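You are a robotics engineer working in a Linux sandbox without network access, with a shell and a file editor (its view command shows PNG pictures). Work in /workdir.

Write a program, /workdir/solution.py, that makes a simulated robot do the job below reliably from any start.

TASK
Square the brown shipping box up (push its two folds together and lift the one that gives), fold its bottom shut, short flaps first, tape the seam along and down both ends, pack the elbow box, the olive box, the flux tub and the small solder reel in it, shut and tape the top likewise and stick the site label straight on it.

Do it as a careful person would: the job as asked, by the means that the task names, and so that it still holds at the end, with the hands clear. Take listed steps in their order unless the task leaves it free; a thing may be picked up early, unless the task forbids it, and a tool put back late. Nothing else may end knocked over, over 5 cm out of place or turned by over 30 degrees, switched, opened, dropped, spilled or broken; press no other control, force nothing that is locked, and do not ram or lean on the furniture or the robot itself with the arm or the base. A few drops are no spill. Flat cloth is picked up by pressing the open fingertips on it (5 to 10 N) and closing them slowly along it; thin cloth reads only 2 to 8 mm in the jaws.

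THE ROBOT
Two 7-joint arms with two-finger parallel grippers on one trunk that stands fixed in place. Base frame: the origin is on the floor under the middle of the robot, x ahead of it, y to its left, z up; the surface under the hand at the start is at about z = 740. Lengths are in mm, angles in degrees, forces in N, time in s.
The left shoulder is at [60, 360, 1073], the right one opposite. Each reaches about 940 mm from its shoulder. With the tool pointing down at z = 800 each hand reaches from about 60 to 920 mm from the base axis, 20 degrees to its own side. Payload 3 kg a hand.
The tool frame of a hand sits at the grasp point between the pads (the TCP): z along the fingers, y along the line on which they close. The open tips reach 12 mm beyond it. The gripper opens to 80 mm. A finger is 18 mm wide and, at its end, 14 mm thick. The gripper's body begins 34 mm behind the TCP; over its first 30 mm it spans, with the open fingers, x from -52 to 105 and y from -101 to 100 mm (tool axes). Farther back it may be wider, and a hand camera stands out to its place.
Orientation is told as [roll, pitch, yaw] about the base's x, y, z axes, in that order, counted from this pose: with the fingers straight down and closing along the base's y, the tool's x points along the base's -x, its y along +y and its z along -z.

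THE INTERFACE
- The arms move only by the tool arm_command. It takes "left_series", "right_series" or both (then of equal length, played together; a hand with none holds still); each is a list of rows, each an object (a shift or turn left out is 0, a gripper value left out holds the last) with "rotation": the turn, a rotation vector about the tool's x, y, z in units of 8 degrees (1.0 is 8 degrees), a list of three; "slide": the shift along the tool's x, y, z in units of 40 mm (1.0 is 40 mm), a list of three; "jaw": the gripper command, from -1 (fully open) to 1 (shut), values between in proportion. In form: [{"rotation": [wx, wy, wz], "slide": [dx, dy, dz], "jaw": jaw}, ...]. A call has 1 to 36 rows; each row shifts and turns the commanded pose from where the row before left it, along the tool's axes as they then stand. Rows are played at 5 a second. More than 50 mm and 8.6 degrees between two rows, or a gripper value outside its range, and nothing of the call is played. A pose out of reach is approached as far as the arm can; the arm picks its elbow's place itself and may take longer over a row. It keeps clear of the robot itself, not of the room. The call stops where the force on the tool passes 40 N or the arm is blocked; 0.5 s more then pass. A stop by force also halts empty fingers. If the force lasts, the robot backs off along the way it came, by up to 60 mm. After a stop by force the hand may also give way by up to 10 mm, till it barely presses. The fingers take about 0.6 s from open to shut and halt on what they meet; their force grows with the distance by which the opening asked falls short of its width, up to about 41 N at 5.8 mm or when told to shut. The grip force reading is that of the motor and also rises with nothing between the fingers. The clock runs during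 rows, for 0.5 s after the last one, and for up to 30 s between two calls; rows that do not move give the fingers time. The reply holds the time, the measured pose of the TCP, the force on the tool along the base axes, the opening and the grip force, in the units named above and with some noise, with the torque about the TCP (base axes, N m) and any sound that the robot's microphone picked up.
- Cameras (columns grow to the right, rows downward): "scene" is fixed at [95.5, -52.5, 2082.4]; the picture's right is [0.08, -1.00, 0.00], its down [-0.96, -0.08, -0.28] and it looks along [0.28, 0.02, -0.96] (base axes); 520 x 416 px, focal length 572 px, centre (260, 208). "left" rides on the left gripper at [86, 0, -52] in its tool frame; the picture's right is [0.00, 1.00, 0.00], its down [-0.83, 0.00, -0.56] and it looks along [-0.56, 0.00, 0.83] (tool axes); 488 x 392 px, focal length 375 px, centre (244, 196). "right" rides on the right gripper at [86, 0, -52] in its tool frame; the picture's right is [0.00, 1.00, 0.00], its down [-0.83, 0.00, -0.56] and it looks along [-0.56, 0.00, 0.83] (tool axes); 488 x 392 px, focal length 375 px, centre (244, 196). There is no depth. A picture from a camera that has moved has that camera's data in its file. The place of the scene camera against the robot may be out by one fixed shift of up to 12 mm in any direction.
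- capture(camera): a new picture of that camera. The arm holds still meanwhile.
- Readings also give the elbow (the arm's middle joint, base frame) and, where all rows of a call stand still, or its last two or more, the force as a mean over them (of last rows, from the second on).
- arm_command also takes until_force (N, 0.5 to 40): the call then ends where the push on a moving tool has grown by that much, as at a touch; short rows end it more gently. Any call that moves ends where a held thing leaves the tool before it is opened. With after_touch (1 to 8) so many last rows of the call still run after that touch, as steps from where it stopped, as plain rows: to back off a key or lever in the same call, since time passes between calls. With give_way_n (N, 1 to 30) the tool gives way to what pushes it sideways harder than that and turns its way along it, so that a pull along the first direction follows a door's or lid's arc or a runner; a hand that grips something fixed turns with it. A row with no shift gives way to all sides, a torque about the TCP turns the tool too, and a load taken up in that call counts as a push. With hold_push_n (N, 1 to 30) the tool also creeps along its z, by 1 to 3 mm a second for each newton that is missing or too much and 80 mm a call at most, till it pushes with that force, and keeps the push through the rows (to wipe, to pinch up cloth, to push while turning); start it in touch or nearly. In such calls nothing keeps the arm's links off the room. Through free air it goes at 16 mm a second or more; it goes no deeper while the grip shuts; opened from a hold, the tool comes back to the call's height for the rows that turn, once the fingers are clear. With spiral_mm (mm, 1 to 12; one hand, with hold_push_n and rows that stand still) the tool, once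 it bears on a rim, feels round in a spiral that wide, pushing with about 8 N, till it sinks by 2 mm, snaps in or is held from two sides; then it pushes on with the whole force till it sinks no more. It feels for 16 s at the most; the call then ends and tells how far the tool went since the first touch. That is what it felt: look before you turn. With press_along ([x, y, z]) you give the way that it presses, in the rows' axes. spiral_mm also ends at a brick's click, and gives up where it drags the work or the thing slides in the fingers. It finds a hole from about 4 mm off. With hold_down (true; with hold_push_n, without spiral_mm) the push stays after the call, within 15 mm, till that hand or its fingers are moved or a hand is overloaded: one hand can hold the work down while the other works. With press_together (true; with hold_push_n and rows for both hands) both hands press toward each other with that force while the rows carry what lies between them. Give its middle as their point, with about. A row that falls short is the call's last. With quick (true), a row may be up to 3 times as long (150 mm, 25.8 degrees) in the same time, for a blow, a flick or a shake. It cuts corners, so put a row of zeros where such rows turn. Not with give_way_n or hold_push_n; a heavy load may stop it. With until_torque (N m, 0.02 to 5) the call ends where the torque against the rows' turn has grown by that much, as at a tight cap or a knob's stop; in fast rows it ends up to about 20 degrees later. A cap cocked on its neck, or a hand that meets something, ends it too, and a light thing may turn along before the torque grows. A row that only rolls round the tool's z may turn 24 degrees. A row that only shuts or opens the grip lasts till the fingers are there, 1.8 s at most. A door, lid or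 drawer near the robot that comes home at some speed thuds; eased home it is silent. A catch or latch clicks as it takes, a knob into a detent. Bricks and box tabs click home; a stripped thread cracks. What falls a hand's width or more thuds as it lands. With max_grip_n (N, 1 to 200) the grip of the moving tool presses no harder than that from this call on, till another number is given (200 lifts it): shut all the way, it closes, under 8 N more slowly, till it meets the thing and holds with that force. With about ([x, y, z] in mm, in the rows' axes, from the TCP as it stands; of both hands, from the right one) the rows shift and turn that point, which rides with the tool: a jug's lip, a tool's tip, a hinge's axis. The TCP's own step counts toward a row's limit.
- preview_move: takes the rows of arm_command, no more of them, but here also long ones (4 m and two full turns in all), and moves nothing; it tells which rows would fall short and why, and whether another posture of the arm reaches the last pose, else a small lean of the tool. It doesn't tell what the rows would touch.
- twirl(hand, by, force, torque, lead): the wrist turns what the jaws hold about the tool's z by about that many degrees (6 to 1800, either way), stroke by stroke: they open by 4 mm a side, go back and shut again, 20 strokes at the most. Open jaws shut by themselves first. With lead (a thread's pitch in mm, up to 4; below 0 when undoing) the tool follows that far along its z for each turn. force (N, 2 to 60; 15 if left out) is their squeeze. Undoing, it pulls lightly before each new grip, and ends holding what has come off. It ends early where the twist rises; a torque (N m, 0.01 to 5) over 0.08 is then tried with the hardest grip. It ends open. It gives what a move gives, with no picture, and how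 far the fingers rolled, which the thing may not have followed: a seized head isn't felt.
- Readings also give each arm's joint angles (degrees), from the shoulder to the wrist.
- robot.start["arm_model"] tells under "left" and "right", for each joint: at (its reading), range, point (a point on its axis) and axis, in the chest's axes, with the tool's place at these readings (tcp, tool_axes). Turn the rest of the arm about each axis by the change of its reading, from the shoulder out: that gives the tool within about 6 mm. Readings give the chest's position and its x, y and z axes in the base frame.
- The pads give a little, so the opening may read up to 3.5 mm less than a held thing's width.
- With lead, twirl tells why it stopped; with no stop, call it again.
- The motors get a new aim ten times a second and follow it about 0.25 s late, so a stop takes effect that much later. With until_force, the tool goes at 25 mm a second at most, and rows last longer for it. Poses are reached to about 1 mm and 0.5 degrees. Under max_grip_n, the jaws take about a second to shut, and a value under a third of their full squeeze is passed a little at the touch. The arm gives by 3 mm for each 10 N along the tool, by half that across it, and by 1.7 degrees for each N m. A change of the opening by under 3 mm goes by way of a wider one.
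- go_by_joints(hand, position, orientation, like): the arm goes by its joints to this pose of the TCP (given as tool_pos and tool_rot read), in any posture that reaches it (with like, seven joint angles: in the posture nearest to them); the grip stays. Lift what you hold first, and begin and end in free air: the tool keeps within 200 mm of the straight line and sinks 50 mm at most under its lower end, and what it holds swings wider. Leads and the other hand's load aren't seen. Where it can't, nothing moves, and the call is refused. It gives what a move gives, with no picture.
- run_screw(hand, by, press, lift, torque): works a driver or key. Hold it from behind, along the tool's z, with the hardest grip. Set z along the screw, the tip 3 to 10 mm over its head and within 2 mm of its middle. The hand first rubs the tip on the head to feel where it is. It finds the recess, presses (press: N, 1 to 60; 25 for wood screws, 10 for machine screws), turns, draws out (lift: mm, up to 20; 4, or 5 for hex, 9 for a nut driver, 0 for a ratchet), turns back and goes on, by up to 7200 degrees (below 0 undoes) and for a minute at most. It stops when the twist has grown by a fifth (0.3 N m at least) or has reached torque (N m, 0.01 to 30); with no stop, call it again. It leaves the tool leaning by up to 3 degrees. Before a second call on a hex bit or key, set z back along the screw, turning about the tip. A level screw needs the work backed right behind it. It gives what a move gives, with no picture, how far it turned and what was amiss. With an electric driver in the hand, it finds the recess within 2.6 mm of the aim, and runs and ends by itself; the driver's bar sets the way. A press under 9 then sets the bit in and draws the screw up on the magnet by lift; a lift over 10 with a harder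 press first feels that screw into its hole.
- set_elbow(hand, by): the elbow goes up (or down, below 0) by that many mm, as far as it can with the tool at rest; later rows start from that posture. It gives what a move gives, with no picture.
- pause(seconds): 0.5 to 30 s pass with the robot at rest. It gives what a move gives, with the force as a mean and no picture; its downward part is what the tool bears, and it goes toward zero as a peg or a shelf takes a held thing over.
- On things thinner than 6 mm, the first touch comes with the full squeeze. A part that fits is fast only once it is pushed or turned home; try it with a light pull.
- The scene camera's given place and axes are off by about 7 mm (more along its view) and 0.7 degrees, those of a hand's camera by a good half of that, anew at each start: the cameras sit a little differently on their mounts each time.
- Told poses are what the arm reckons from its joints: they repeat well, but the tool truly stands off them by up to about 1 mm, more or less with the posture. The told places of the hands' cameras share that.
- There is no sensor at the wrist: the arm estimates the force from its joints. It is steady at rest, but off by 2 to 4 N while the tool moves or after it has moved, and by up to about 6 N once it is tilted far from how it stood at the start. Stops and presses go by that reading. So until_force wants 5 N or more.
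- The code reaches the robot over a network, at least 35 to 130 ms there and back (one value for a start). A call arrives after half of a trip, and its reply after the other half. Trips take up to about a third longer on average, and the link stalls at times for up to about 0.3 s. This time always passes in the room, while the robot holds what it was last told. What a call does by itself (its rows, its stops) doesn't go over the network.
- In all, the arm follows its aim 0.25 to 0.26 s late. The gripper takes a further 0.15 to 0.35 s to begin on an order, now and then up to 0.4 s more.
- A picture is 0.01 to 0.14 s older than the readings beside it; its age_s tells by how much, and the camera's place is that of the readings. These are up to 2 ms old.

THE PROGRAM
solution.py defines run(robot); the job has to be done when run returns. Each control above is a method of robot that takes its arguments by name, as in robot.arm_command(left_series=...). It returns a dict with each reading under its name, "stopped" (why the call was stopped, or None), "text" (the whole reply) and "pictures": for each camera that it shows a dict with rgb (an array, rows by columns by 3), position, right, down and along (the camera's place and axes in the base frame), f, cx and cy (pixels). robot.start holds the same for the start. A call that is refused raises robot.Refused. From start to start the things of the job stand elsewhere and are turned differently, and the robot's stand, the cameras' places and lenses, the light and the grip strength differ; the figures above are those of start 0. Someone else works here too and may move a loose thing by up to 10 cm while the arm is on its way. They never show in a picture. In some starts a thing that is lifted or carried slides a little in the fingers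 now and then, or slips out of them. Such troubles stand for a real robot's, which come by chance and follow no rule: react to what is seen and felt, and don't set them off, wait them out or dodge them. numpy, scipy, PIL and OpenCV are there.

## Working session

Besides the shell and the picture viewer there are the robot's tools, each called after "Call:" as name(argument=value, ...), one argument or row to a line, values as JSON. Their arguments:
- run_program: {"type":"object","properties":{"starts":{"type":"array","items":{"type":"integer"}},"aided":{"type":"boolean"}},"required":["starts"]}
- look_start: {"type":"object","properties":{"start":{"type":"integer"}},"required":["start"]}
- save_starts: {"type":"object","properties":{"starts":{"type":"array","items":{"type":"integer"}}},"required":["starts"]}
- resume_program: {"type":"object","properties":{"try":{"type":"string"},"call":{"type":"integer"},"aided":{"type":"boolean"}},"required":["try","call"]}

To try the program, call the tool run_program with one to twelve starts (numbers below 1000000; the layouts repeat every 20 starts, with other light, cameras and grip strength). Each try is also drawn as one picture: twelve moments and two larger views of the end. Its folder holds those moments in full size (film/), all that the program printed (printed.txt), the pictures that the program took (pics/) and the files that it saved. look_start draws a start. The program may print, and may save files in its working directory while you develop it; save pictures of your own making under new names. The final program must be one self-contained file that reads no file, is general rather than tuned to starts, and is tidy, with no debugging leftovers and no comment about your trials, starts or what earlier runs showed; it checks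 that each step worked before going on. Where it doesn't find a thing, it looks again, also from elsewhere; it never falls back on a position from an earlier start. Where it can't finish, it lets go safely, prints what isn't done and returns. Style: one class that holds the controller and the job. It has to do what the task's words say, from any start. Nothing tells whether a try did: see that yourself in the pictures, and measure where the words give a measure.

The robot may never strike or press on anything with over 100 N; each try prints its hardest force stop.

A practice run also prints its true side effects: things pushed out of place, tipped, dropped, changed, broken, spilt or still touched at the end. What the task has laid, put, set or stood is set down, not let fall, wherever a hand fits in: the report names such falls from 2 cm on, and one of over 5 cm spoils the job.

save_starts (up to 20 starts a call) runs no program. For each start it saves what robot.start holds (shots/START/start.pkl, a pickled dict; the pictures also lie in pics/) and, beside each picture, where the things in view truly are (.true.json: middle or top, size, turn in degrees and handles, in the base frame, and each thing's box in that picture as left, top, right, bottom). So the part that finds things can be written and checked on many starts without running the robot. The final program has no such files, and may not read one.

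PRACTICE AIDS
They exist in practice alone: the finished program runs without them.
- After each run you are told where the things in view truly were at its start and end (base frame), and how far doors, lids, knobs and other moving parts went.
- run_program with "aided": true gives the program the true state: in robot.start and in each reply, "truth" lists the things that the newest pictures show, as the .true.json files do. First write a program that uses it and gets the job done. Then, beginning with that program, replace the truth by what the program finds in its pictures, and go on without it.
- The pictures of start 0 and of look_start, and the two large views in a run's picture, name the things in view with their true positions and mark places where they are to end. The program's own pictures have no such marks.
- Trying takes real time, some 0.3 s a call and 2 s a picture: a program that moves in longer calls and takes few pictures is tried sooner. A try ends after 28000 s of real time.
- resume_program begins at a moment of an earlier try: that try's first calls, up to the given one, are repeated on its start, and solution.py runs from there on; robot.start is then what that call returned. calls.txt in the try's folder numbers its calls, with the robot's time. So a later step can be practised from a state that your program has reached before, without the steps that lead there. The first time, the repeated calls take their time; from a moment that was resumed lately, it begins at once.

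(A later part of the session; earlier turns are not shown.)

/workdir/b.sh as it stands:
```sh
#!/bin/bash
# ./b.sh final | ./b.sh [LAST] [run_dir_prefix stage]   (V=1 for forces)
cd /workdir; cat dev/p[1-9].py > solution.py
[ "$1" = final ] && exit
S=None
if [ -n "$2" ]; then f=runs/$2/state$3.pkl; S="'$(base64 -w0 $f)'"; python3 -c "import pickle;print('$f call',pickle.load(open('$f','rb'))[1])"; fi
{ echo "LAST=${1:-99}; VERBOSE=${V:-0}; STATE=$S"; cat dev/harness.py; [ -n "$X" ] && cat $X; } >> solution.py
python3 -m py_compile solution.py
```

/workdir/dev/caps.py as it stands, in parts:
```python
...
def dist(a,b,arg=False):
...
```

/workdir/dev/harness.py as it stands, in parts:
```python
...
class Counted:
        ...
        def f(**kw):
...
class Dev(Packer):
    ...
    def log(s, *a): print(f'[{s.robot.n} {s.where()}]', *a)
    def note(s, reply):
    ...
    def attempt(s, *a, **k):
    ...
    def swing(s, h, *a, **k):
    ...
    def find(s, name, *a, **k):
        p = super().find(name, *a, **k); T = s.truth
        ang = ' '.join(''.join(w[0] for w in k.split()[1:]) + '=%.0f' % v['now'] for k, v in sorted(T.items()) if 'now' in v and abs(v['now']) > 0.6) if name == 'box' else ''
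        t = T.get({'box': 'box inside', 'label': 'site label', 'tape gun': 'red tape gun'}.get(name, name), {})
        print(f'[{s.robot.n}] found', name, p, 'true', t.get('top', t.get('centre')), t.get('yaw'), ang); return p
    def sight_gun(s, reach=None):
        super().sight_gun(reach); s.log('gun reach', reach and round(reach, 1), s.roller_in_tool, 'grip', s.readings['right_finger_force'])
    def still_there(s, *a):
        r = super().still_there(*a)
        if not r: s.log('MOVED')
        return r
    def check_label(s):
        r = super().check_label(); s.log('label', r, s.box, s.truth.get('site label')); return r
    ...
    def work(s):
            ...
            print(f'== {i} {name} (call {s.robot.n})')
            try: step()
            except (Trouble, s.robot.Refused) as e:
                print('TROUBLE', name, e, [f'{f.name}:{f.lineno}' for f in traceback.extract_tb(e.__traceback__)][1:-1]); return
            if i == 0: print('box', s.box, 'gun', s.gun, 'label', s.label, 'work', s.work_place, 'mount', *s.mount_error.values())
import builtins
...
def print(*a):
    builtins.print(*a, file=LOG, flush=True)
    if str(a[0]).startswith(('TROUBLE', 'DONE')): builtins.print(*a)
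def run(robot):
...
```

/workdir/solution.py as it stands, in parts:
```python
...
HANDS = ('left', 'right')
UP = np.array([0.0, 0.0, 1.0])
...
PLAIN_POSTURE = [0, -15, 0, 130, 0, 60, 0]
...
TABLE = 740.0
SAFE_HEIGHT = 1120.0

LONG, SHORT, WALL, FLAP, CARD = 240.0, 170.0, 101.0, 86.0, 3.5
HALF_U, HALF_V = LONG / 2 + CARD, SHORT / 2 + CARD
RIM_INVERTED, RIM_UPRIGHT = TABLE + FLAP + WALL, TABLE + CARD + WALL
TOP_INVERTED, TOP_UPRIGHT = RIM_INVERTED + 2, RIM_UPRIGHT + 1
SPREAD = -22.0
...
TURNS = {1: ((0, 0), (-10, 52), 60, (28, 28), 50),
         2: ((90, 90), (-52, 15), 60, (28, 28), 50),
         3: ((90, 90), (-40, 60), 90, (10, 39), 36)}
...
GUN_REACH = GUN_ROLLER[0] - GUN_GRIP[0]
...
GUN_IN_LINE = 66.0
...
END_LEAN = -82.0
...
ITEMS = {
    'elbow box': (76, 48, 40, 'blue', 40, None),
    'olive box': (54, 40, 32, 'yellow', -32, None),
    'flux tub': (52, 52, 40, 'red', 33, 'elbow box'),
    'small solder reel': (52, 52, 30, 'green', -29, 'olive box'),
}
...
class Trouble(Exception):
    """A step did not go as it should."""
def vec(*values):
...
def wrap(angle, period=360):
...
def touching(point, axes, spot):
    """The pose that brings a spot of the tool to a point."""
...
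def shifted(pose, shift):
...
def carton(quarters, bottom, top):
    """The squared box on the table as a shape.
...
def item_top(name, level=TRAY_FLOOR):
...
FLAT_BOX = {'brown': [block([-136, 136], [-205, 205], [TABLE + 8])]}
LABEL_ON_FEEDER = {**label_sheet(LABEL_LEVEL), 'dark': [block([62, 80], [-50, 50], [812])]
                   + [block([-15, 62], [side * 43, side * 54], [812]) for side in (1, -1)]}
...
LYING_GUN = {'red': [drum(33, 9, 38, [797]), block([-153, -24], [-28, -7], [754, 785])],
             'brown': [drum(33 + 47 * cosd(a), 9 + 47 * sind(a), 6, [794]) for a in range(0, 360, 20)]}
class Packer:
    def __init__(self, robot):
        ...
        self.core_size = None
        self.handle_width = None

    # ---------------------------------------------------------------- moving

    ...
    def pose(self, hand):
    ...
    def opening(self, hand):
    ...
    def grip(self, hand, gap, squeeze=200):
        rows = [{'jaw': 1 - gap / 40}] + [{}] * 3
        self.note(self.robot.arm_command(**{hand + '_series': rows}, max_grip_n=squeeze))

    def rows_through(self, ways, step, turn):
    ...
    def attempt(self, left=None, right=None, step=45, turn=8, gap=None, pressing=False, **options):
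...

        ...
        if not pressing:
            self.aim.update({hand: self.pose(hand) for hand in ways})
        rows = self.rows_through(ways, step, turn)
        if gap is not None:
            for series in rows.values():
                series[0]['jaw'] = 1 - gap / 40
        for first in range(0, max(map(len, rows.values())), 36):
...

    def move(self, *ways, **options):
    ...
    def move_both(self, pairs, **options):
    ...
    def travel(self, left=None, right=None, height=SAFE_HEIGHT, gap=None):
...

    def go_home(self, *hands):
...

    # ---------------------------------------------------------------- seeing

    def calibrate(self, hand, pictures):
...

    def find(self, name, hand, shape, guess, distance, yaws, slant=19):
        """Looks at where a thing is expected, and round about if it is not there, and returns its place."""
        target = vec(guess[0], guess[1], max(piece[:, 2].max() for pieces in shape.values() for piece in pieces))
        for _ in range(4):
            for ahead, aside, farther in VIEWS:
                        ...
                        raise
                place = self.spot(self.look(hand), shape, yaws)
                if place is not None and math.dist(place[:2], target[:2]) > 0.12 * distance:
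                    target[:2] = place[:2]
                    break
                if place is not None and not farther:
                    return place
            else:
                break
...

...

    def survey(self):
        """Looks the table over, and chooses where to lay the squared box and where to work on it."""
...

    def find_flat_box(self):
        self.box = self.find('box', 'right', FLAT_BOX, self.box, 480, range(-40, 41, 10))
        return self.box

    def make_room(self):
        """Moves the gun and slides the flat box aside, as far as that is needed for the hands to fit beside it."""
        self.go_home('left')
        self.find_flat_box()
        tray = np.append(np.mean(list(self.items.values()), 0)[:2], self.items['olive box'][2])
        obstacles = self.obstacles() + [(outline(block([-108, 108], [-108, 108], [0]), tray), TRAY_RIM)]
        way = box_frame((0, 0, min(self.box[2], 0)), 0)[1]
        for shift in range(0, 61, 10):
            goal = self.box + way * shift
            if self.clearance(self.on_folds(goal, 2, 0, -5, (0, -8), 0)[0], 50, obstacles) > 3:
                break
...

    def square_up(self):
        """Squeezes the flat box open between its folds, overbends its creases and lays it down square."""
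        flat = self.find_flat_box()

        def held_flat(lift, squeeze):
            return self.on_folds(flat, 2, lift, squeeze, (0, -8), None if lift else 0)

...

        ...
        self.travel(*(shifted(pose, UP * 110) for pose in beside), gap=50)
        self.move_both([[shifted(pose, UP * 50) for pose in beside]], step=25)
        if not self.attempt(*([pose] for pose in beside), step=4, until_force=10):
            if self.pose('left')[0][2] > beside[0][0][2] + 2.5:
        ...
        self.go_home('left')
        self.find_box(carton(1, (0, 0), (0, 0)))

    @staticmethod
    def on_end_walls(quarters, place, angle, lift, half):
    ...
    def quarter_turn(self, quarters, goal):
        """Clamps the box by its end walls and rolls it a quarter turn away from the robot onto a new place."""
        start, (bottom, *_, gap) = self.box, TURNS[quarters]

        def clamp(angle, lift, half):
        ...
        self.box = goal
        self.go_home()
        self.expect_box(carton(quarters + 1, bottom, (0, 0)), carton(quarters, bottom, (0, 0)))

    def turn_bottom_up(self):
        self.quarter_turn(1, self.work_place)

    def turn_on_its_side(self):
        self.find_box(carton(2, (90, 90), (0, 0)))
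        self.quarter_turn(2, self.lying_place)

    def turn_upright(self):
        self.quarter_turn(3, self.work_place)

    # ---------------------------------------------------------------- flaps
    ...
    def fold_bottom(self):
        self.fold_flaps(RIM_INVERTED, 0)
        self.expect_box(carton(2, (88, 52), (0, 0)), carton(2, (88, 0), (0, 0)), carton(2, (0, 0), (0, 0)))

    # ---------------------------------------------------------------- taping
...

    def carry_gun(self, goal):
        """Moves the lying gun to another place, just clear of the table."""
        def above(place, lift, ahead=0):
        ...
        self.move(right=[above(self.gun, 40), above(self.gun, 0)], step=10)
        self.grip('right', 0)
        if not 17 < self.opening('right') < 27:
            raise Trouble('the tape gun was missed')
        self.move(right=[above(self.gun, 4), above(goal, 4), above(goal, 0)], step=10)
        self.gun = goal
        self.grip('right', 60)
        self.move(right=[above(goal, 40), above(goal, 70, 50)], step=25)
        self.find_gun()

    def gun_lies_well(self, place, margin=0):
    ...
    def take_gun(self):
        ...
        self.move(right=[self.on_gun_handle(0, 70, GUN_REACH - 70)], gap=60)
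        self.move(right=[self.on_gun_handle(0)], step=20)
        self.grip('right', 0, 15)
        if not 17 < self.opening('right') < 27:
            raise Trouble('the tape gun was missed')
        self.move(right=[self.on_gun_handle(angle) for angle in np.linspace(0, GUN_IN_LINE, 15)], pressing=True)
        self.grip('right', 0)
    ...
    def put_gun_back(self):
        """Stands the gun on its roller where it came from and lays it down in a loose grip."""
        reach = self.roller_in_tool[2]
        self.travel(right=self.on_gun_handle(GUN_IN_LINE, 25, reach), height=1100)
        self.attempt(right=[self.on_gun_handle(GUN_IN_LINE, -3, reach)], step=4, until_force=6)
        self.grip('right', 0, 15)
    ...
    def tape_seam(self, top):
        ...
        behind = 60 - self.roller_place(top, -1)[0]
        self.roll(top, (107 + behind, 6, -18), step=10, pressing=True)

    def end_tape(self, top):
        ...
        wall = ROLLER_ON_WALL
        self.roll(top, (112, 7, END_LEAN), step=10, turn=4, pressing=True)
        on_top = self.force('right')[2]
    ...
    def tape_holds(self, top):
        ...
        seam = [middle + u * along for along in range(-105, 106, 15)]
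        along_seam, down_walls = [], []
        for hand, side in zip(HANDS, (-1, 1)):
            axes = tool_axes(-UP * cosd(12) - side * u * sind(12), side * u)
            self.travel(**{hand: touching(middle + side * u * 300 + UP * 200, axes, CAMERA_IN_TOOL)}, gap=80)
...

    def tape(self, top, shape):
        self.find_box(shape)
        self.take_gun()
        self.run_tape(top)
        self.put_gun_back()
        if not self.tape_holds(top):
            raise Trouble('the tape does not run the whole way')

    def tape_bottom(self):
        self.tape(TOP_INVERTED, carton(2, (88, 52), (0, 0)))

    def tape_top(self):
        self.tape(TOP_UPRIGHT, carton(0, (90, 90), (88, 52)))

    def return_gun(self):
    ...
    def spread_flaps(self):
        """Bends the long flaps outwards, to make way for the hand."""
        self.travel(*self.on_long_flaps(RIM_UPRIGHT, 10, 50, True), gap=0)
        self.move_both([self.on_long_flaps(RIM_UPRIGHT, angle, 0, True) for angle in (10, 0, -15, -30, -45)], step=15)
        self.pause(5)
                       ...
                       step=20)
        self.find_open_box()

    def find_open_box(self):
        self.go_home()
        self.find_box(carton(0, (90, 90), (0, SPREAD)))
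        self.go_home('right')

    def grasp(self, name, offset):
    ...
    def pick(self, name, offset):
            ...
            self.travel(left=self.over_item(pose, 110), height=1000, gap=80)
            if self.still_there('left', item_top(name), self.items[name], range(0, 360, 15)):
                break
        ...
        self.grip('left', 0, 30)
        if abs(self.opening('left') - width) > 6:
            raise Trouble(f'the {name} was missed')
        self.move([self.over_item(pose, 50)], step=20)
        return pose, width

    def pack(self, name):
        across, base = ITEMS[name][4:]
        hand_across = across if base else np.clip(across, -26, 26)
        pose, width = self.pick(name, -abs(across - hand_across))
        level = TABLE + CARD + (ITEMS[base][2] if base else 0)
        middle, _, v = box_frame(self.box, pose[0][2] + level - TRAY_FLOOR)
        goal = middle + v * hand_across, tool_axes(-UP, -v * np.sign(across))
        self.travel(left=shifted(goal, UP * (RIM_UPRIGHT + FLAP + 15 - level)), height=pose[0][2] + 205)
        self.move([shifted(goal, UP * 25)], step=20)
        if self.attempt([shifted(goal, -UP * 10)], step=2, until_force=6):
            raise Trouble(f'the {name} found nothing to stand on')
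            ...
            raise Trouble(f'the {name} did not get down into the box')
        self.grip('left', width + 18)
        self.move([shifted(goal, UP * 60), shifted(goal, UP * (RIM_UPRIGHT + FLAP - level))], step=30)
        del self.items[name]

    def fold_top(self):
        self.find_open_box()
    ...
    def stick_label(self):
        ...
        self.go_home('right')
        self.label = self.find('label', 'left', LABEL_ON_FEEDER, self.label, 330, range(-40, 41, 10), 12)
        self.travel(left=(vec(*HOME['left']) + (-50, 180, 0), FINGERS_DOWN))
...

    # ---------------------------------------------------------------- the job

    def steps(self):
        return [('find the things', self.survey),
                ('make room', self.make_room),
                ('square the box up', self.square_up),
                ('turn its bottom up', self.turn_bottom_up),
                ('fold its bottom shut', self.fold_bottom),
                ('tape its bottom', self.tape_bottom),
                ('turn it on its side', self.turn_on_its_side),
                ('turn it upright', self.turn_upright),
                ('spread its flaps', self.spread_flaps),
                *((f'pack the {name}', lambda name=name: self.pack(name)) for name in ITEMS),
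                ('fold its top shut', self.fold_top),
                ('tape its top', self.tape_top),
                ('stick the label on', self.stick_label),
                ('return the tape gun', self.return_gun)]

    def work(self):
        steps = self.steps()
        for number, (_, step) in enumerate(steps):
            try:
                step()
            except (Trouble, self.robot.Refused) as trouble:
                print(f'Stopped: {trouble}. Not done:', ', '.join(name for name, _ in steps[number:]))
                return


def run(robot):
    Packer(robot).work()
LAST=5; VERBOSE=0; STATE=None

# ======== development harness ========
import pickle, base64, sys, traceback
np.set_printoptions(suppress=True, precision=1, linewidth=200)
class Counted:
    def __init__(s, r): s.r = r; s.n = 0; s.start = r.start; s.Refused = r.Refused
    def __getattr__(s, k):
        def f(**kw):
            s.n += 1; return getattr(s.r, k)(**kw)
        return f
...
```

View /workdir/v/a.png

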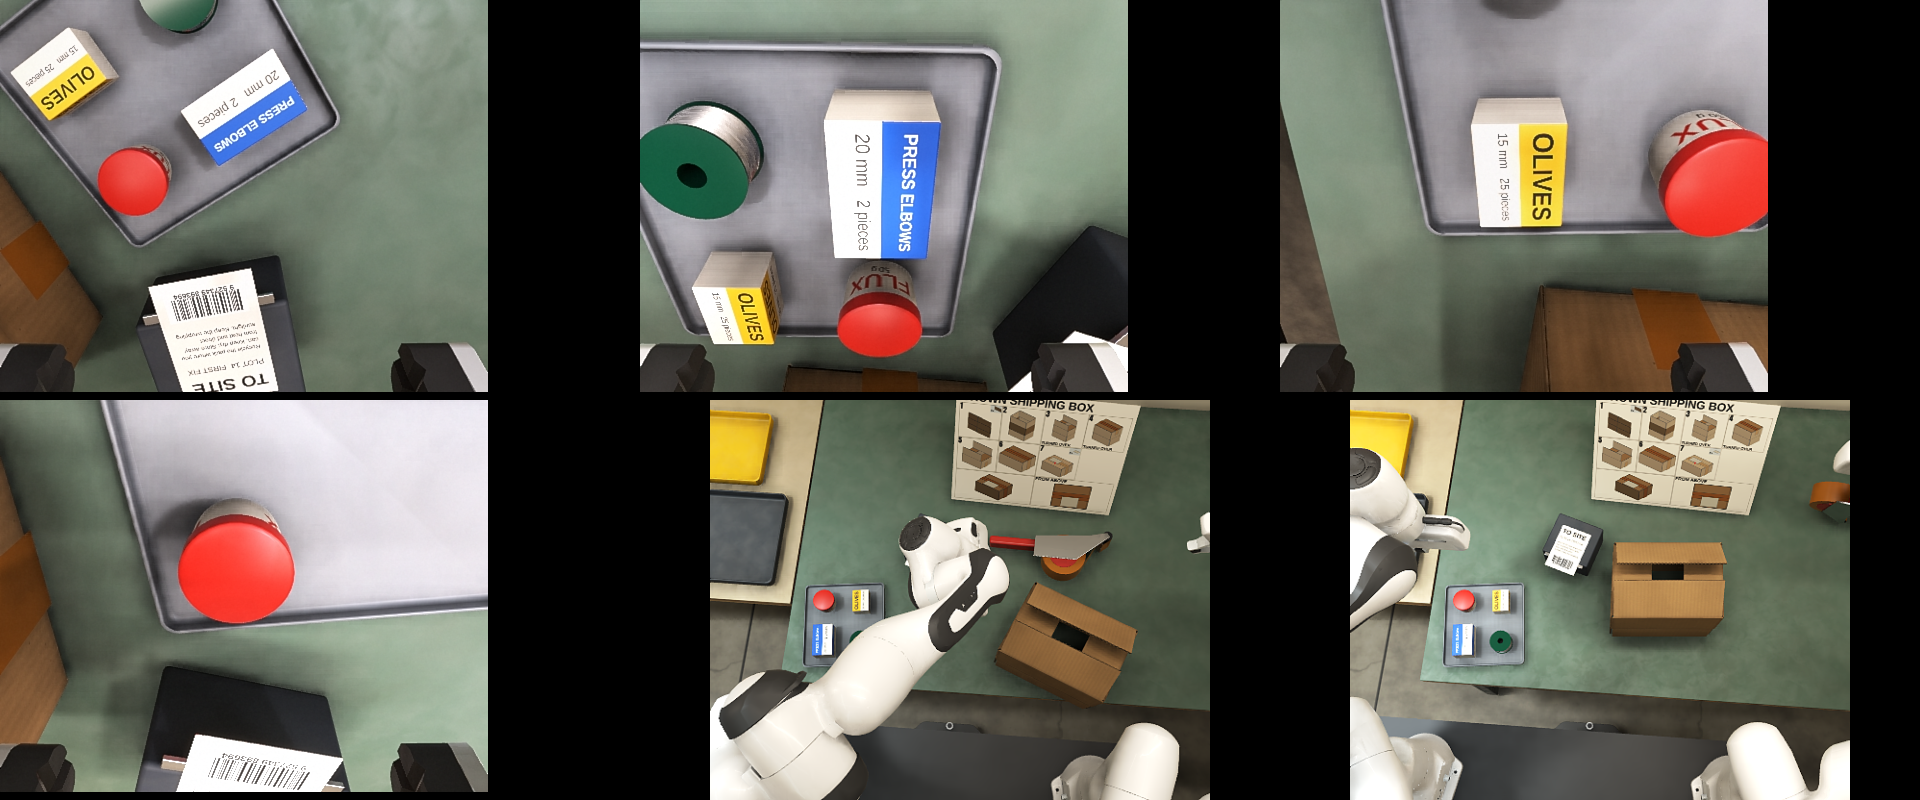

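```bash
cd /workdir && cp -r dev dev_ctx9 && python3 - <<'E'
import re
def sub(f, a, b):
    s = open(f).read(); assert s.count(a) == 1, (f, a, s.count(a)); open(f, 'w').write(s.replace(a, b))
p1, p2, p3, p4, p5, p9 = (f'dev/p{i}.py' for i in (1, 2, 3, 4, 5, 9))
sub(p1, """        self.note(self.robot.arm_command(**{hand + '_series': rows}, max_grip_n=squeeze))
""", """        for _ in range(2):
            if not self.note(self.robot.arm_command(**{hand + '_series': rows}, max_grip_n=squeeze))['stopped']:
                break
""")
sub(p1, """                self.aim.update({hand: self.pose(hand) for hand in ways})
                return False
""", """                self.aim.update({hand: self.pose(hand) for hand in ways})
                if 'left the tool' in (reply['stopped'] or ''):
                    raise Trouble('what was held slipped out of the fingers')
                return False
""")
sub(p1, """        self.handle_width = None
""", """        self.handle_width = None
        self.put_back = None
""")
sub(p1, """    # ---------------------------------------------------------------- seeing
""", """    def let_go(self):
        \"\"\"Draws the hands back from wherever a step left them, puts down what they hold and takes them home.\"\"\"
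        for distances in ({'left': 30, 'right': 30}, {'right': 40}, {'left': 120}):
            self.attempt(**{hand: [touching(*self.pose(hand), (0, 0, distance))]
                            for hand, distance in distances.items()}, step=15)
        if self.put_back:
            self.put_back()
            self.put_back = None
        for hand in HANDS:
            self.go_home(hand)
            self.swing(hand, self.pose(hand), like=PLAIN_POSTURE)

    # ---------------------------------------------------------------- seeing
""")
sub(p1, '''    def find(self, name, hand, shape, guess, distance, yaws, slant=19):
        """Looks at where a thing is expected, and round about if it is not there, and returns its place."""
        target = vec(guess[0], guess[1], max(piece[:, 2].max() for pieces in shape.values() for piece in pieces))
''', '''    def recognise(self, view, shapes, yaws):
        """The place of a thing in a picture, if it shows there, and which of some shapes fits it best."""
        place = next((place for place in (self.spot(view, shape, yaws) for shape in shapes) if place is not None), None)
        if place is None:
            return None, None
        places = [self.fit(view, shape, place)[0] for shape in shapes]
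        best = int(np.argmax([self.agreement(view, *pair)[0] for pair in zip(shapes, places)]))
        return places[best], best

    def find(self, name, hand, shapes, guess, distance, yaws, slant=19):
        """Looks at where a thing is expected, and round about if it is not there, and recognises it."""
        target = vec(guess[0], guess[1], max(piece[:, 2].max() for pieces in shapes[0].values() for piece in pieces))
''')
sub(p1, """                place = self.spot(self.look(hand), shape, yaws)
                if place is not None and math""", """                place, which = self.recognise(self.look(hand), shapes, yaws)
                if place is not None and math""")
sub(p1, """                if place is not None and not farther:
                    return place
""", """                if place is not None and not farther:
                    return place, which
""")
s = open(p1).read()
a = s.index("    def still_there("); b = s.index("    def survey(")
s = s[:a] + '''    def still_there(self, hand, shape, place):
        """A last look before the fingers go down, since someone may have moved the thing."""
        view = self.look(hand)
        total, count = self.agreement(view, shape, place)
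        seen = self.fit(view, shape, place)[0]
        gained = self.agreement(view, shape, seen)[0] - total
        return total > -0.4 * count and (gained < 0.04 * count or math.dist(seen[:2], place[:2]) < 12)

    def find_box(self, *shapes, distance=370):
        """Finds the box and tells which of some shapes it has."""
        self.box, which = self.find('box', 'right', shapes, self.box, distance, range(-40, 41, 10))
        return which

    def expect_box(self, *shapes):
        if self.find_box(*shapes):
            raise Trouble('the box does not look as it should')

    def find_gun(self):
        self.gun = self.find('tape gun', 'right', [LYING_GUN], self.gun, 420, range(-60, 61, 8))[0]
        self.gun[2] = wrap(self.gun[2])

    def find_item(self, name):
        self.items[name] = self.find(name, 'left', [item_top(name)], self.items[name], 280, range(0, 360, 15), 6)[0]

''' + s[b:]
open(p1, 'w').write(s)

sub(p2, """    def find_flat_box(self):
        self.box = self.find('box', 'right', FLAT_BOX, self.box, 480, range(-40, 41, 10))
        return self.box

""", "")
sub(p2, """        self.go_home('left')
        self.find_flat_box()
        tray =""", """        tray =""")
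sub(p2, """        flat = self.find_flat_box()

        def held_flat""", """        self.go_home('left')
        if self.find_box(FLAT_BOX, carton(1, (0, 0), (0, 0)), distance=480):
            return
        self.make_room()
        self.find_box(FLAT_BOX, distance=480)
        flat = self.box

        def held_flat""")
sub(p2, """        self.move_both([[shifted(pose, UP * 50) for pose in beside]], step=25)
""", """        if not self.still_there('right', FLAT_BOX, flat):
            raise Trouble('the box has been moved')
        self.move_both([[shifted(pose, UP * 50) for pose in beside]], step=25)
""")
sub(p2, """        self.find_box(carton(1, (0, 0), (0, 0)))

    @static""", """        self.expect_box(carton(1, (0, 0), (0, 0)), FLAT_BOX)

    @static""")
sub(p2, """        start, (bottom, *_, gap) = self.box, TURNS[quarters]
""", """        bottom, *_, gap = TURNS[quarters]
        before, after = carton(quarters, bottom, (0, 0)), carton(quarters + 1, bottom, (0, 0))
        if self.find_box(before, after):
            return
        start = self.box
""")
sub(p2, """        self.expect_box(carton(quarters + 1, bottom, (0, 0)), carton(quarters, bottom, (0, 0)))

    def turn_bottom_up(self):
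        self.quarter_turn(1, self.work_place)

    def turn_on_its_side(self):
        self.find_box(carton(2, (90, 90), (0, 0)))
        self.quarter_turn(2, self.lying_place)

    def turn_upright(self):
        self.quarter_turn(3, self.work_place)
""", """        self.expect_box(after, before)
""")
sub(p2, """        self.fold_flaps(RIM_INVERTED, 0)
        self.expect_box(carton(2, (88, 52), (0, 0)), carton(2, (88, 0), (0, 0)), carton(2, (0, 0), (0, 0)))
""", """        shapes = [carton(2, flaps, (0, 0)) for flaps in ((0, 0), (88, 0), (88, 52))]
        if self.find_box(*shapes) < 2:
            self.fold_flaps(RIM_INVERTED, 0)
            self.expect_box(*shapes[::-1])
""")

sub(p3, """        self.move(right=[self.on_gun_handle(0)], step=20)
        self.grip('right', 0, 15)
        if not 17 < self.opening('right') < 27:
            raise Trouble('the tape gun was missed')
""", """        if not self.still_there('right', LYING_GUN, self.gun):
            raise Trouble('the tape gun has been moved')
        self.move(right=[self.on_gun_handle(0)], step=20)
        self.grip_gun(15)
""")
sub(p3, """        self.grip('right', 0)
        if not 17 < self.opening('right') < 27:
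            raise Trouble('the tape gun was missed')
""", """        self.grip_gun(200)
""")
sub(p3, """    def carry_gun(self, goal):
""", """    def holds_gun(self):
        return 17 < self.opening('right') < 38

    def grip_gun(self, squeeze):
        self.grip('right', 0, squeeze)
        if not 17 < self.opening('right') < 27:
            self.grip('right', 60)
            raise Trouble('the tape gun was missed')

    def carry_gun(self, goal):
""")
sub(p3, """        self.grip('right', 0)
        upright =""", """        self.grip('right', 0)
        self.roller_in_tool, self.put_back = vec(0, 0, GUN_REACH), self.put_gun_back
        upright =""")
sub(p3, """        reach = self.roller_in_tool[2]
        self.travel(right=self.on_gun_handle(GUN_IN_LINE, 25, reach), height=1100)
""", """        if not self.holds_gun():
            return
        reach = self.roller_in_tool[2]
        over_box = self.pose('right')[0][1] > self.box[1] - 250
        self.travel(right=self.on_gun_handle(GUN_IN_LINE, 25, reach), height=1290 if over_box else 1100)
""")
sub(p3, """        self.grip('right', 60)
        self.move(right=[self.on_gun_handle(0, 70, reach - 70)], step=25)
""", """        self.grip('right', 60)
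        self.put_back = None
        self.move(right=[self.on_gun_handle(0, 70, reach - 70)], step=25)
""")
sub(p3, "(107 + behind, 6, -18)", "(102 + behind, 6, -18)")
sub(p3, "(112, 7, END_LEAN)", "(113, 7, END_LEAN)")
sub(p3, """    def tape(self, top, shape):
        self.find_box(shape)
        self.take_gun()
        self.run_tape(top)
        self.put_gun_back()
        if not self.tape_holds(top):
            raise Trouble('the tape does not run the whole way')

    def tape_bottom(self):
        self.tape(TOP_INVERTED, carton(2, (88, 52), (0, 0)))

    def tape_top(self):
        self.tape(TOP_UPRIGHT, carton(0, (90, 90), (88, 52)))
""", """    def tape(self, top, folded, shut):
        if self.find_box(folded, shut) and self.tape_holds(top):
            return
        self.take_gun()
        self.run_tape(top)
        self.put_gun_back()
        self.expect_box(shut, folded)
        if not self.tape_holds(top):
            raise Trouble('the tape does not run the whole way')

    def tape_bottom(self):
        self.tape(TOP_INVERTED, carton(2, (88, 52), (0, 0)), carton(2, (90, 90), (0, 0)))

    def tape_top(self):
        self.tape(TOP_UPRIGHT, carton(0, (90, 90), (88, 52)), carton(0, (90, 90), (90, 90)))
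""")
sub(p3, """        along_seam, down_walls = [], []
""", """        along_seam, down_walls = [], []
        self.go_home('right')
""")

sub(p4, """        self.travel(*self.on_long_flaps(RIM_UPRIGHT, 10, 50, True), gap=0)
""", """        self.find_box(carton(0, (90, 90), (0, 0)), carton(0, (90, 90), (0, SPREAD)))
        self.travel(*self.on_long_flaps(RIM_UPRIGHT, 10, 50, True), gap=0)
""")
sub(p4, """        self.find_open_box()

    def find_open_box(self):
        self.go_home()
        self.find_box(carton(0, (90, 90), (0, SPREAD)))
        self.go_home('right')
""", "")
sub(p4, "self.still_there('left', item_top(name), self.items[name], range(0, 360, 15))", "self.still_there('left', item_top(name), self.items[name])")
sub(p4, """        if abs(self.opening('left') - width) > 6:
            raise Trouble(f'the {name} was missed')
        self.move([self.over_item(pose, 50)], step=20)
        return pose, width
""", """        if abs(self.opening('left') - width) > 6:
            self.grip('left', width + 20)
            raise Trouble(f'the {name} was missed')
        self.put_back = lambda: self.put_item_back(pose, width)
        self.move([self.over_item(pose, 50)], step=20)
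        return pose, width

    def put_item_back(self, pose, width):
        if self.opening('left') > width - 10:
            self.travel(left=self.over_item(pose, 50), height=pose[0][2] + 205)
            self.attempt([shifted(pose, -UP * 3)], step=4, until_force=6)
            self.grip('left', width + 20)
            self.move([self.over_item(pose, 50)], step=20)
""")
sub(p4, """        hand_across = across if""", """        self.go_home()
        self.find_box(carton(0, (90, 90), (0, SPREAD)))
        self.go_home('right')
        hand_across = across if""")
sub(p4, """        self.move([shifted(goal, UP * 25)], step=20)
""", """        self.raise_elbow('left', 1280)
        self.move([shifted(goal, UP * 25)], step=20)
""")
sub(p4, """        self.grip('left', width + 18)
        self.move([shifted(goal, UP * 60), shifted(goal, UP * (RIM_UPRIGHT + FLAP - level))], step=30)
        del self.items[name]
""", """        self.grip('left', width + 18)
        self.put_back = None
        del self.items[name]
        self.move([shifted(goal, UP * 60), shifted(goal, UP * (RIM_UPRIGHT + FLAP - level))], step=30)
""")
sub(p4, """        across, base = ITEMS[name][4:]
""", """        if name not in self.items:
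            return
        across, base = ITEMS[name][4:]
""")
sub(p4, """        self.find_open_box()
        self.fold_flaps(RIM_UPRIGHT, SPREAD)
        self.expect_box(*(carton(0, (90, 90), flaps) for flaps in ((88, 52), (88, 0), (0, 0))))
""", """        shapes = [carton(0, (90, 90), flaps) for flaps in ((0, SPREAD), (88, 0), (88, 52))]
        self.go_home()
        if self.find_box(*shapes) < 2:
            self.fold_flaps(RIM_UPRIGHT, SPREAD)
            self.expect_box(*shapes[::-1])
""")
sub(p5, "self.find('label', 'left', LABEL_ON_FEEDER, self.label, 330, range(-40, 41, 10), 12)", "self.find('label', 'left', [LABEL_ON_FEEDER], self.label, 330, range(-40, 41, 10), 12)[0]")
open(p9, 'w').write('''
    # ---------------------------------------------------------------- the job

    def steps(self):
        return [('find the things', self.survey),
                ('square the box up', self.square_up),
                ('turn its bottom up', lambda: self.quarter_turn(1, self.work_place)),
                ('fold its bottom shut', self.fold_bottom),
                ('tape its bottom', self.tape_bottom),
                ('turn it on its side', lambda: self.quarter_turn(2, self.lying_place)),
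                ('turn it upright', lambda: self.quarter_turn(3, self.work_place)),
                ('spread its flaps', self.spread_flaps),
                *((f'pack the {name}', lambda name=name: self.pack(name)) for name in ITEMS),
                ('fold its top shut', self.fold_top),
                ('tape its top', self.tape_top),
                ('stick the label on', self.stick_label),
                ('return the tape gun', self.return_gun)]

    def succeeds(self, action):
        try:
            action()
        except (Trouble, self.robot.Refused) as trouble:
            print(f'Trouble: {trouble}')
            return False
        return True

    def persist(self, step):
        """Does a step, and after trouble lets go and begins it again, which starts with a new look."""
        for _ in range(ATTEMPTS):
            if self.succeeds(step):
                return True
            if not (self.succeeds(self.let_go) or self.succeeds(self.let_go)):
                break
        return False

    def work(self):
        steps = self.steps()
        for number, (_, step) in enumerate(steps):
            if not self.persist(step):
                print('Not done:', ', '.join(name for name, _ in steps[number:]))
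                return
        print('The box is packed, taped and labelled.')


def run(robot):
    Packer(robot).work()
''')
sub(p1, "SAFE_HEIGHT = 1120.0\n", "SAFE_HEIGHT = 1120.0\nATTEMPTS = 4\n")

h = 'dev/harness.py'
sub(h, """        p = super().find(name, *a, **k); T = s.truth
""", """        p = super().find(name, *a, **k); T = s.truth
""")
sub(h, "print(f'[{s.robot.n}] found', name, p, 'true', t.get('top', t.get('centre')), t.get('yaw'), ang); return p", "print(f'[{s.robot.n}] found', name, *p, *(['true', t.get('top', t.get('centre')), t.get('yaw'), ang] if t else [])); return p")
sub(h, """    def still_there(s, *a):
        r = super().still_there(*a)
        if not r: s.log('MOVED')
        return r
""", """    def still_there(s, hand, shape, place):
        r = super().still_there(hand, shape, place); t, c = s.agreement(s.view, shape, place); p = s.fit(s.view, shape, place)[0]
        s.log('still' if r else 'MOVED', 'match %.2f gain %.2f' % (t / max(c, 1), (s.agreement(s.view, shape, p)[0] - t) / max(c, 1)), p - place)
        return r
    def succeeds(s, action):
        try: action()
        except (Trouble, s.robot.Refused) as e:
            print('TROUBLE', f'[{s.robot.n}]', str(e)[:110], *[f'{f.name}:{f.lineno}' for f in traceback.extract_tb(e.__traceback__) if f.name not in ('<lambda>', 'move', 'move_both', 'attempt', 'roll')][1:]); return False
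        return True
""")
s = open(h).read()
a = s.index("            try: step()"); b = s.index("            if i == 0: print('box'")
s = s[:a] + "            if not s.persist(step): print('GAVE UP', name); return\n" + s[b:]
s = s.replace("('TROUBLE', 'DONE')", "('TROUBLE', 'DONE', 'GAVE')")
open(h, 'w').write(s)
E
./b.sh && sed -n '/def spread_flaps/,/def grasp/p' solution.py && python3 -m pyflakes dev/../solution.py 2>/dev/null | head
```

```text
    def spread_flaps(self):
        """Bends the long flaps outwards, to make way for the hand."""
        self.find_box(carton(0, (90, 90), (0, 0)), carton(0, (90, 90), (0, SPREAD)))
        self.travel(*self.on_long_flaps(RIM_UPRIGHT, 10, 50, True), gap=0)
        self.move_both([self.on_long_flaps(RIM_UPRIGHT, angle, 0, True) for angle in (10, 0, -15, -30, -45)], step=15)
        self.pause(5)
        self.move_both([self.on_long_flaps(RIM_UPRIGHT, 0, 0, True), self.on_long_flaps(RIM_UPRIGHT, 0, 60, True)],
                       step=20)

    def grasp(self, name, offset):
```

Call:
run_program(
  starts=[102,108,110,112,113,115,116,118,119,103,114,101],
)

```text
start 102: the program ran to its end; ended at 954 s after 379 calls; force stops 0; side effects: none; picture: runs/089_start102/film.png
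truly, at the start (base frame, mm): brown shipping box middle [503.0, -43.0, 742.0], turned -98.0 degrees; elbow box middle [415.0, 194.0, 764.0], turned 76.0 degrees; brown shipping box inside top [458.0, -37.0, 828.0], turned -98.0 degrees; olive box middle [525.0, 266.0, 760.0], turned 76.0 degrees; flux tub middle [439.0, 291.0, 764.0], turned 76.0 degrees; small solder reel middle [501.0, 167.0, 759.0], turned 76.0 degrees; site label middle [675.0, 143.0, 815.0], turned -80.0 degrees; brown shipping box back top flap middle [572.0, -224.0, 752.0], turned to 0.0 degrees (shut 90.0, open 0.0); brown shipping box back wall middle [479.0, -211.0, 752.0], turned to 178.0 degrees (shut 90.0, open 0.0); brown shipping box front top flap middle [595.0, -56.0, 742.0], turned to 0.0 degrees (shut 90.0, open 0.0); brown shipping box left top flap middle [596.0, -21.0, 749.0], turned to 0.0 degrees (shut 90.0, open 0.0); order tray middle [469.0, 227.0, 746.0], turned 76.0 degrees; brown shipping box left wall middle [507.0, -8.0, 749.0], turned to 2.0 degrees (shut 90.0, open 0.0); brown shipping box back bottom flap middle [386.0, -198.0, 752.0], turned to 0.0 degrees (shut 90.0, open 0.0); brown shipping box front bottom flap middle [410.0, -30.0, 742.0], turned to 0.0 degrees (shut 90.0, open 0.0); brown shipping box left bottom flap middle [418.0, 4.0, 749.0], turned to 0.0 degrees (shut 90.0, open 0.0)
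truly, at the end (base frame, mm): brown shipping box middle [577.0, -169.0, 792.0], turned -89.0 degrees; site label middle [444.0, -174.0, 845.0], turned 180.0 degrees; red tape gun middle [515.0, -478.0, 769.0], turned -3.0 degrees; brown shipping box right top flap middle [492.0, -247.0, 839.0], turned to 90.0 degrees (shut 90.0, open 0.0); order tray middle [469.0, 227.0, 746.0], turned 76.0 degrees; brown shipping box right wall middle [492.0, -290.0, 792.0], turned to 91.3 degrees (shut 90.0, open 0.0)
truly, parts that move: brown shipping box back top flap turns from 90 (shut) to 0 (open) degrees: 0 at the start, -41.5 to 90.3 on the way, 90.2 at the end; brown shipping box back wall turns from 90 (shut) to 0 (open) degrees: 178 at the start, 48.9 to 178 on the way, 88.7 at the end; brown shipping box front top flap turns from 90 (shut) to 0 (open) degrees: 0 at the start, -42.8 to 90.3 on the way, 90.1 at the end; brown shipping box left top flap turns from 90 (shut) to 0 (open) degrees: 0 at the start, 0 to 147.6 on the way, 90 at the end; brown shipping box left wall turns from 90 (shut) to 0 (open) degrees: 2 at the start, 2 to 131.1 on the way, 91.3 at the end; brown shipping box back bottom flap turns from 90 (shut) to 0 (open) degrees: 0 at the start, 0 to 90.3 on the way, 90 at the end; brown shipping box front bottom flap turns from 90 (shut) to 0 (open) degrees: 0 at the start, 0 to 90.3 on the way, 90 at the end; brown shipping box left bottom flap turns from 90 (shut) to 0 (open) degrees: 0 at the start, 0 to 147.6 on the way, 89.7 at the end
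DONE

start 108: the program ran to its end; ended at 963 s after 392 calls; force stops 0; side effects: none; picture: runs/089_start108/film.png
truly, at the start (base frame, mm): elbow box middle [491.0, 230.0, 764.0], turned -85.0 degrees; brown shipping box inside top [433.0, -124.0, 828.0], turned -80.0 degrees; olive box middle [411.0, 125.0, 760.0], turned -85.0 degrees; flux tub middle [501.0, 131.0, 764.0], turned -85.0 degrees; small solder reel middle [401.0, 227.0, 759.0], turned -85.0 degrees; site label middle [628.0, 160.0, 815.0], turned -104.0 degrees; label feeder middle [653.0, 154.0, 777.0], turned -104.0 degrees; order tray middle [451.0, 181.0, 746.0], turned -85.0 degrees; brown shipping box back top flap middle [599.0, -267.0, 752.0], turned to 0.0 degrees (shut 90.0, open 0.0); brown shipping box back wall middle [507.0, -283.0, 752.0], turned to 178.0 degrees (shut 90.0, open 0.0); shipping box leaflet middle [853.0, -142.0, 873.0], turned -90.0 degrees; brown shipping box back bottom flap middle [415.0, -300.0, 752.0], turned to 0.0 degrees (shut 90.0, open 0.0); brown shipping box front top flap middle [570.0, -100.0, 742.0], turned to 0.0 degrees (shut 90.0, open 0.0); red tape gun middle [477.0, -483.0, 769.0], turned -26.0 degrees; brown shipping box left top flap middle [560.0, -66.0, 749.0], turned to 0.0 degrees (shut 90.0, open 0.0); brown shipping box left wall middle [471.0, -82.0, 749.0], turned to 2.0 degrees (shut 90.0, open 0.0)
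truly, at the end (base frame, mm): brown shipping box middle [577.0, -161.0, 792.0], turned -90.0 degrees; site label middle [448.0, -161.0, 845.0], turned 179.0 degrees; red tape gun middle [476.0, -485.0, 769.0], turned -26.0 degrees; brown shipping box right top flap middle [492.0, -238.0, 839.0], turned to 90.0 degrees (shut 90.0, open 0.0); brown shipping box right wall middle [491.0, -281.0, 792.0], turned to 91.5 degrees (shut 90.0, open 0.0); order tray middle [451.0, 181.0, 746.0], turned -85.0 degrees
truly, parts that move: brown shipping box back top flap turns from 90 (shut) to 0 (open) degrees: 0 at the start, -42.2 to 90.3 on the way, 90.2 at the end; brown shipping box back wall turns from 90 (shut) to 0 (open) degrees: 178 at the start, 49 to 178 on the way, 88.5 at the end; brown shipping box back bottom flap turns from 90 (shut) to 0 (open) degrees: 0 at the start, 0 to 90.3 on the way, 90 at the end; brown shipping box front top flap turns from 90 (shut) to 0 (open) degrees: 0 at the start, -43.3 to 90.3 on the way, 90.1 at the end; brown shipping box left top flap turns from 90 (shut) to 0 (open) degrees: 0 at the start, 0 to 146.9 on the way, 90 at the end; brown shipping box left wall turns from 90 (shut) to 0 (open) degrees: 2 at the start, 2 to 131 on the way, 91.5 at the end; brown shipping box front bottom flap turns from 90 (shut) to 0 (open) degrees: 0 at the start, 0 to 90.3 on the way, 90 at the end; brown shipping box left bottom flap turns from 90 (shut) to 0 (open) degrees: 0 at the start, 0 to 148.9 on the way, 89.7 at the end
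DONE

start 110: the program ran to its end; ended at 939 s after 393 calls; force stops 0; side effects: none; picture: runs/089_start110/film.png
truly, at the start (base frame, mm): brown shipping box middle [456.0, -82.0, 742.0], turned -72.0 degrees; elbow box middle [432.0, 214.0, 764.0], turned 78.0 degrees; brown shipping box inside top [414.0, -96.0, 828.0], turned -72.0 degrees; olive box middle [539.0, 290.0, 760.0], turned 78.0 degrees; flux tub middle [452.0, 312.0, 764.0], turned 78.0 degrees; small solder reel middle [519.0, 190.0, 759.0], turned 78.0 degrees; site label middle [669.0, 223.0, 815.0], turned -74.0 degrees; brown shipping box back top flap middle [598.0, -215.0, 752.0], turned to 0.0 degrees (shut 90.0, open 0.0); shipping box leaflet middle [893.0, -82.0, 873.0], turned -90.0 degrees; brown shipping box front top flap middle [546.0, -54.0, 742.0], turned to 0.0 degrees (shut 90.0, open 0.0); brown shipping box left top flap middle [531.0, -21.0, 749.0], turned to 0.0 degrees (shut 90.0, open 0.0); brown shipping box back wall middle [508.0, -244.0, 752.0], turned to 178.0 degrees (shut 90.0, open 0.0); order tray middle [485.0, 249.0, 746.0], turned 78.0 degrees; brown shipping box left wall middle [445.0, -49.0, 749.0], turned to 2.0 degrees (shut 90.0, open 0.0); label feeder middle [694.0, 230.0, 777.0], turned -74.0 degrees; brown shipping box back bottom flap middle [419.0, -273.0, 752.0], turned to 0.0 degrees (shut 90.0, open 0.0)
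truly, at the end (base frame, mm): brown shipping box middle [577.0, -166.0, 792.0], turned -89.0 degrees; site label middle [446.0, -171.0, 845.0], turned -180.0 degrees; red tape gun middle [560.0, -466.0, 769.0], turned -19.0 degrees; brown shipping box right top flap middle [492.0, -242.0, 839.0], turned to 90.3 degrees (shut 90.0, open 0.0); order tray middle [485.0, 249.0, 746.0], turned 78.0 degrees; brown shipping box right wall middle [491.0, -286.0, 792.0], turned to 91.7 degrees (shut 90.0, open 0.0)
truly, parts that move: brown shipping box back top flap turns from 90 (shut) to 0 (open) degrees: 0 at the start, -41.9 to 90.3 on the way, 90.2 at the end; brown shipping box front top flap turns from 90 (shut) to 0 (open) degrees: 0 at the start, -42.5 to 90.3 on the way, 90.1 at the end; brown shipping box left top flap turns from 90 (shut) to 0 (open) degrees: 0 at the start, 0 to 146.4 on the way, 90 at the end; brown shipping box back wall turns from 90 (shut) to 0 (open) degrees: 178 at the start, 48.8 to 178 on the way, 88.3 at the end; brown shipping box left wall turns from 90 (shut) to 0 (open) degrees: 2 at the start, 2 to 131.2 on the way, 91.7 at the end; brown shipping box back bottom flap turns from 90 (shut) to 0 (open) degrees: 0 at the start, 0 to 90.3 on the way, 90 at the end; brown shipping box front bottom flap turns from 90 (shut) to 0 (open) degrees: 0 at the start, 0 to 90.3 on the way, 90 at the end; brown shipping box left bottom flap turns from 90 (shut) to 0 (open) degrees: 0 at the start, 0 to 147 on the way, 89.7 at the end
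DONE

start 112: the program ran to its end; ended at 484 s after 251 calls; force stops 0; side effects: order box back bottom is still touched; order box front bottom is still touched; order gun is still touched; picture: runs/089_start112/film.png
truly, at the start (base frame, mm): elbow box middle [516.0, 337.0, 764.0], turned -102.0 degrees; brown shipping box inside top [423.0, -89.0, 828.0], turned -102.0 degrees; olive box middle [408.0, 260.0, 760.0], turned -102.0 degrees; flux tub middle [496.0, 239.0, 764.0], turned -102.0 degrees; small solder reel middle [429.0, 360.0, 759.0], turned -102.0 degrees; site label middle [675.0, 148.0, 815.0], turned -63.0 degrees; brown shipping box left top flap middle [562.0, -82.0, 749.0], turned to 0.0 degrees (shut 90.0, open 0.0); brown shipping box left wall middle [474.0, -64.0, 749.0], turned to 2.0 degrees (shut 90.0, open 0.0); brown shipping box front top flap middle [558.0, -117.0, 742.0], turned to 0.0 degrees (shut 90.0, open 0.0); brown shipping box left bottom flap middle [386.0, -45.0, 749.0], turned to 0.0 degrees (shut 90.0, open 0.0); brown shipping box front bottom flap middle [375.0, -79.0, 742.0], turned to 0.0 degrees (shut 90.0, open 0.0); brown shipping box back top flap middle [523.0, -284.0, 752.0], turned to 0.0 degrees (shut 90.0, open 0.0); brown shipping box back wall middle [431.0, -264.0, 752.0], turned to 178.0 degrees (shut 90.0, open 0.0); order tray middle [463.0, 302.0, 746.0], turned -102.0 degrees; brown shipping box back bottom flap middle [340.0, -245.0, 752.0], turned to 0.0 degrees (shut 90.0, open 0.0); label feeder middle [698.0, 159.0, 777.0], turned -63.0 degrees
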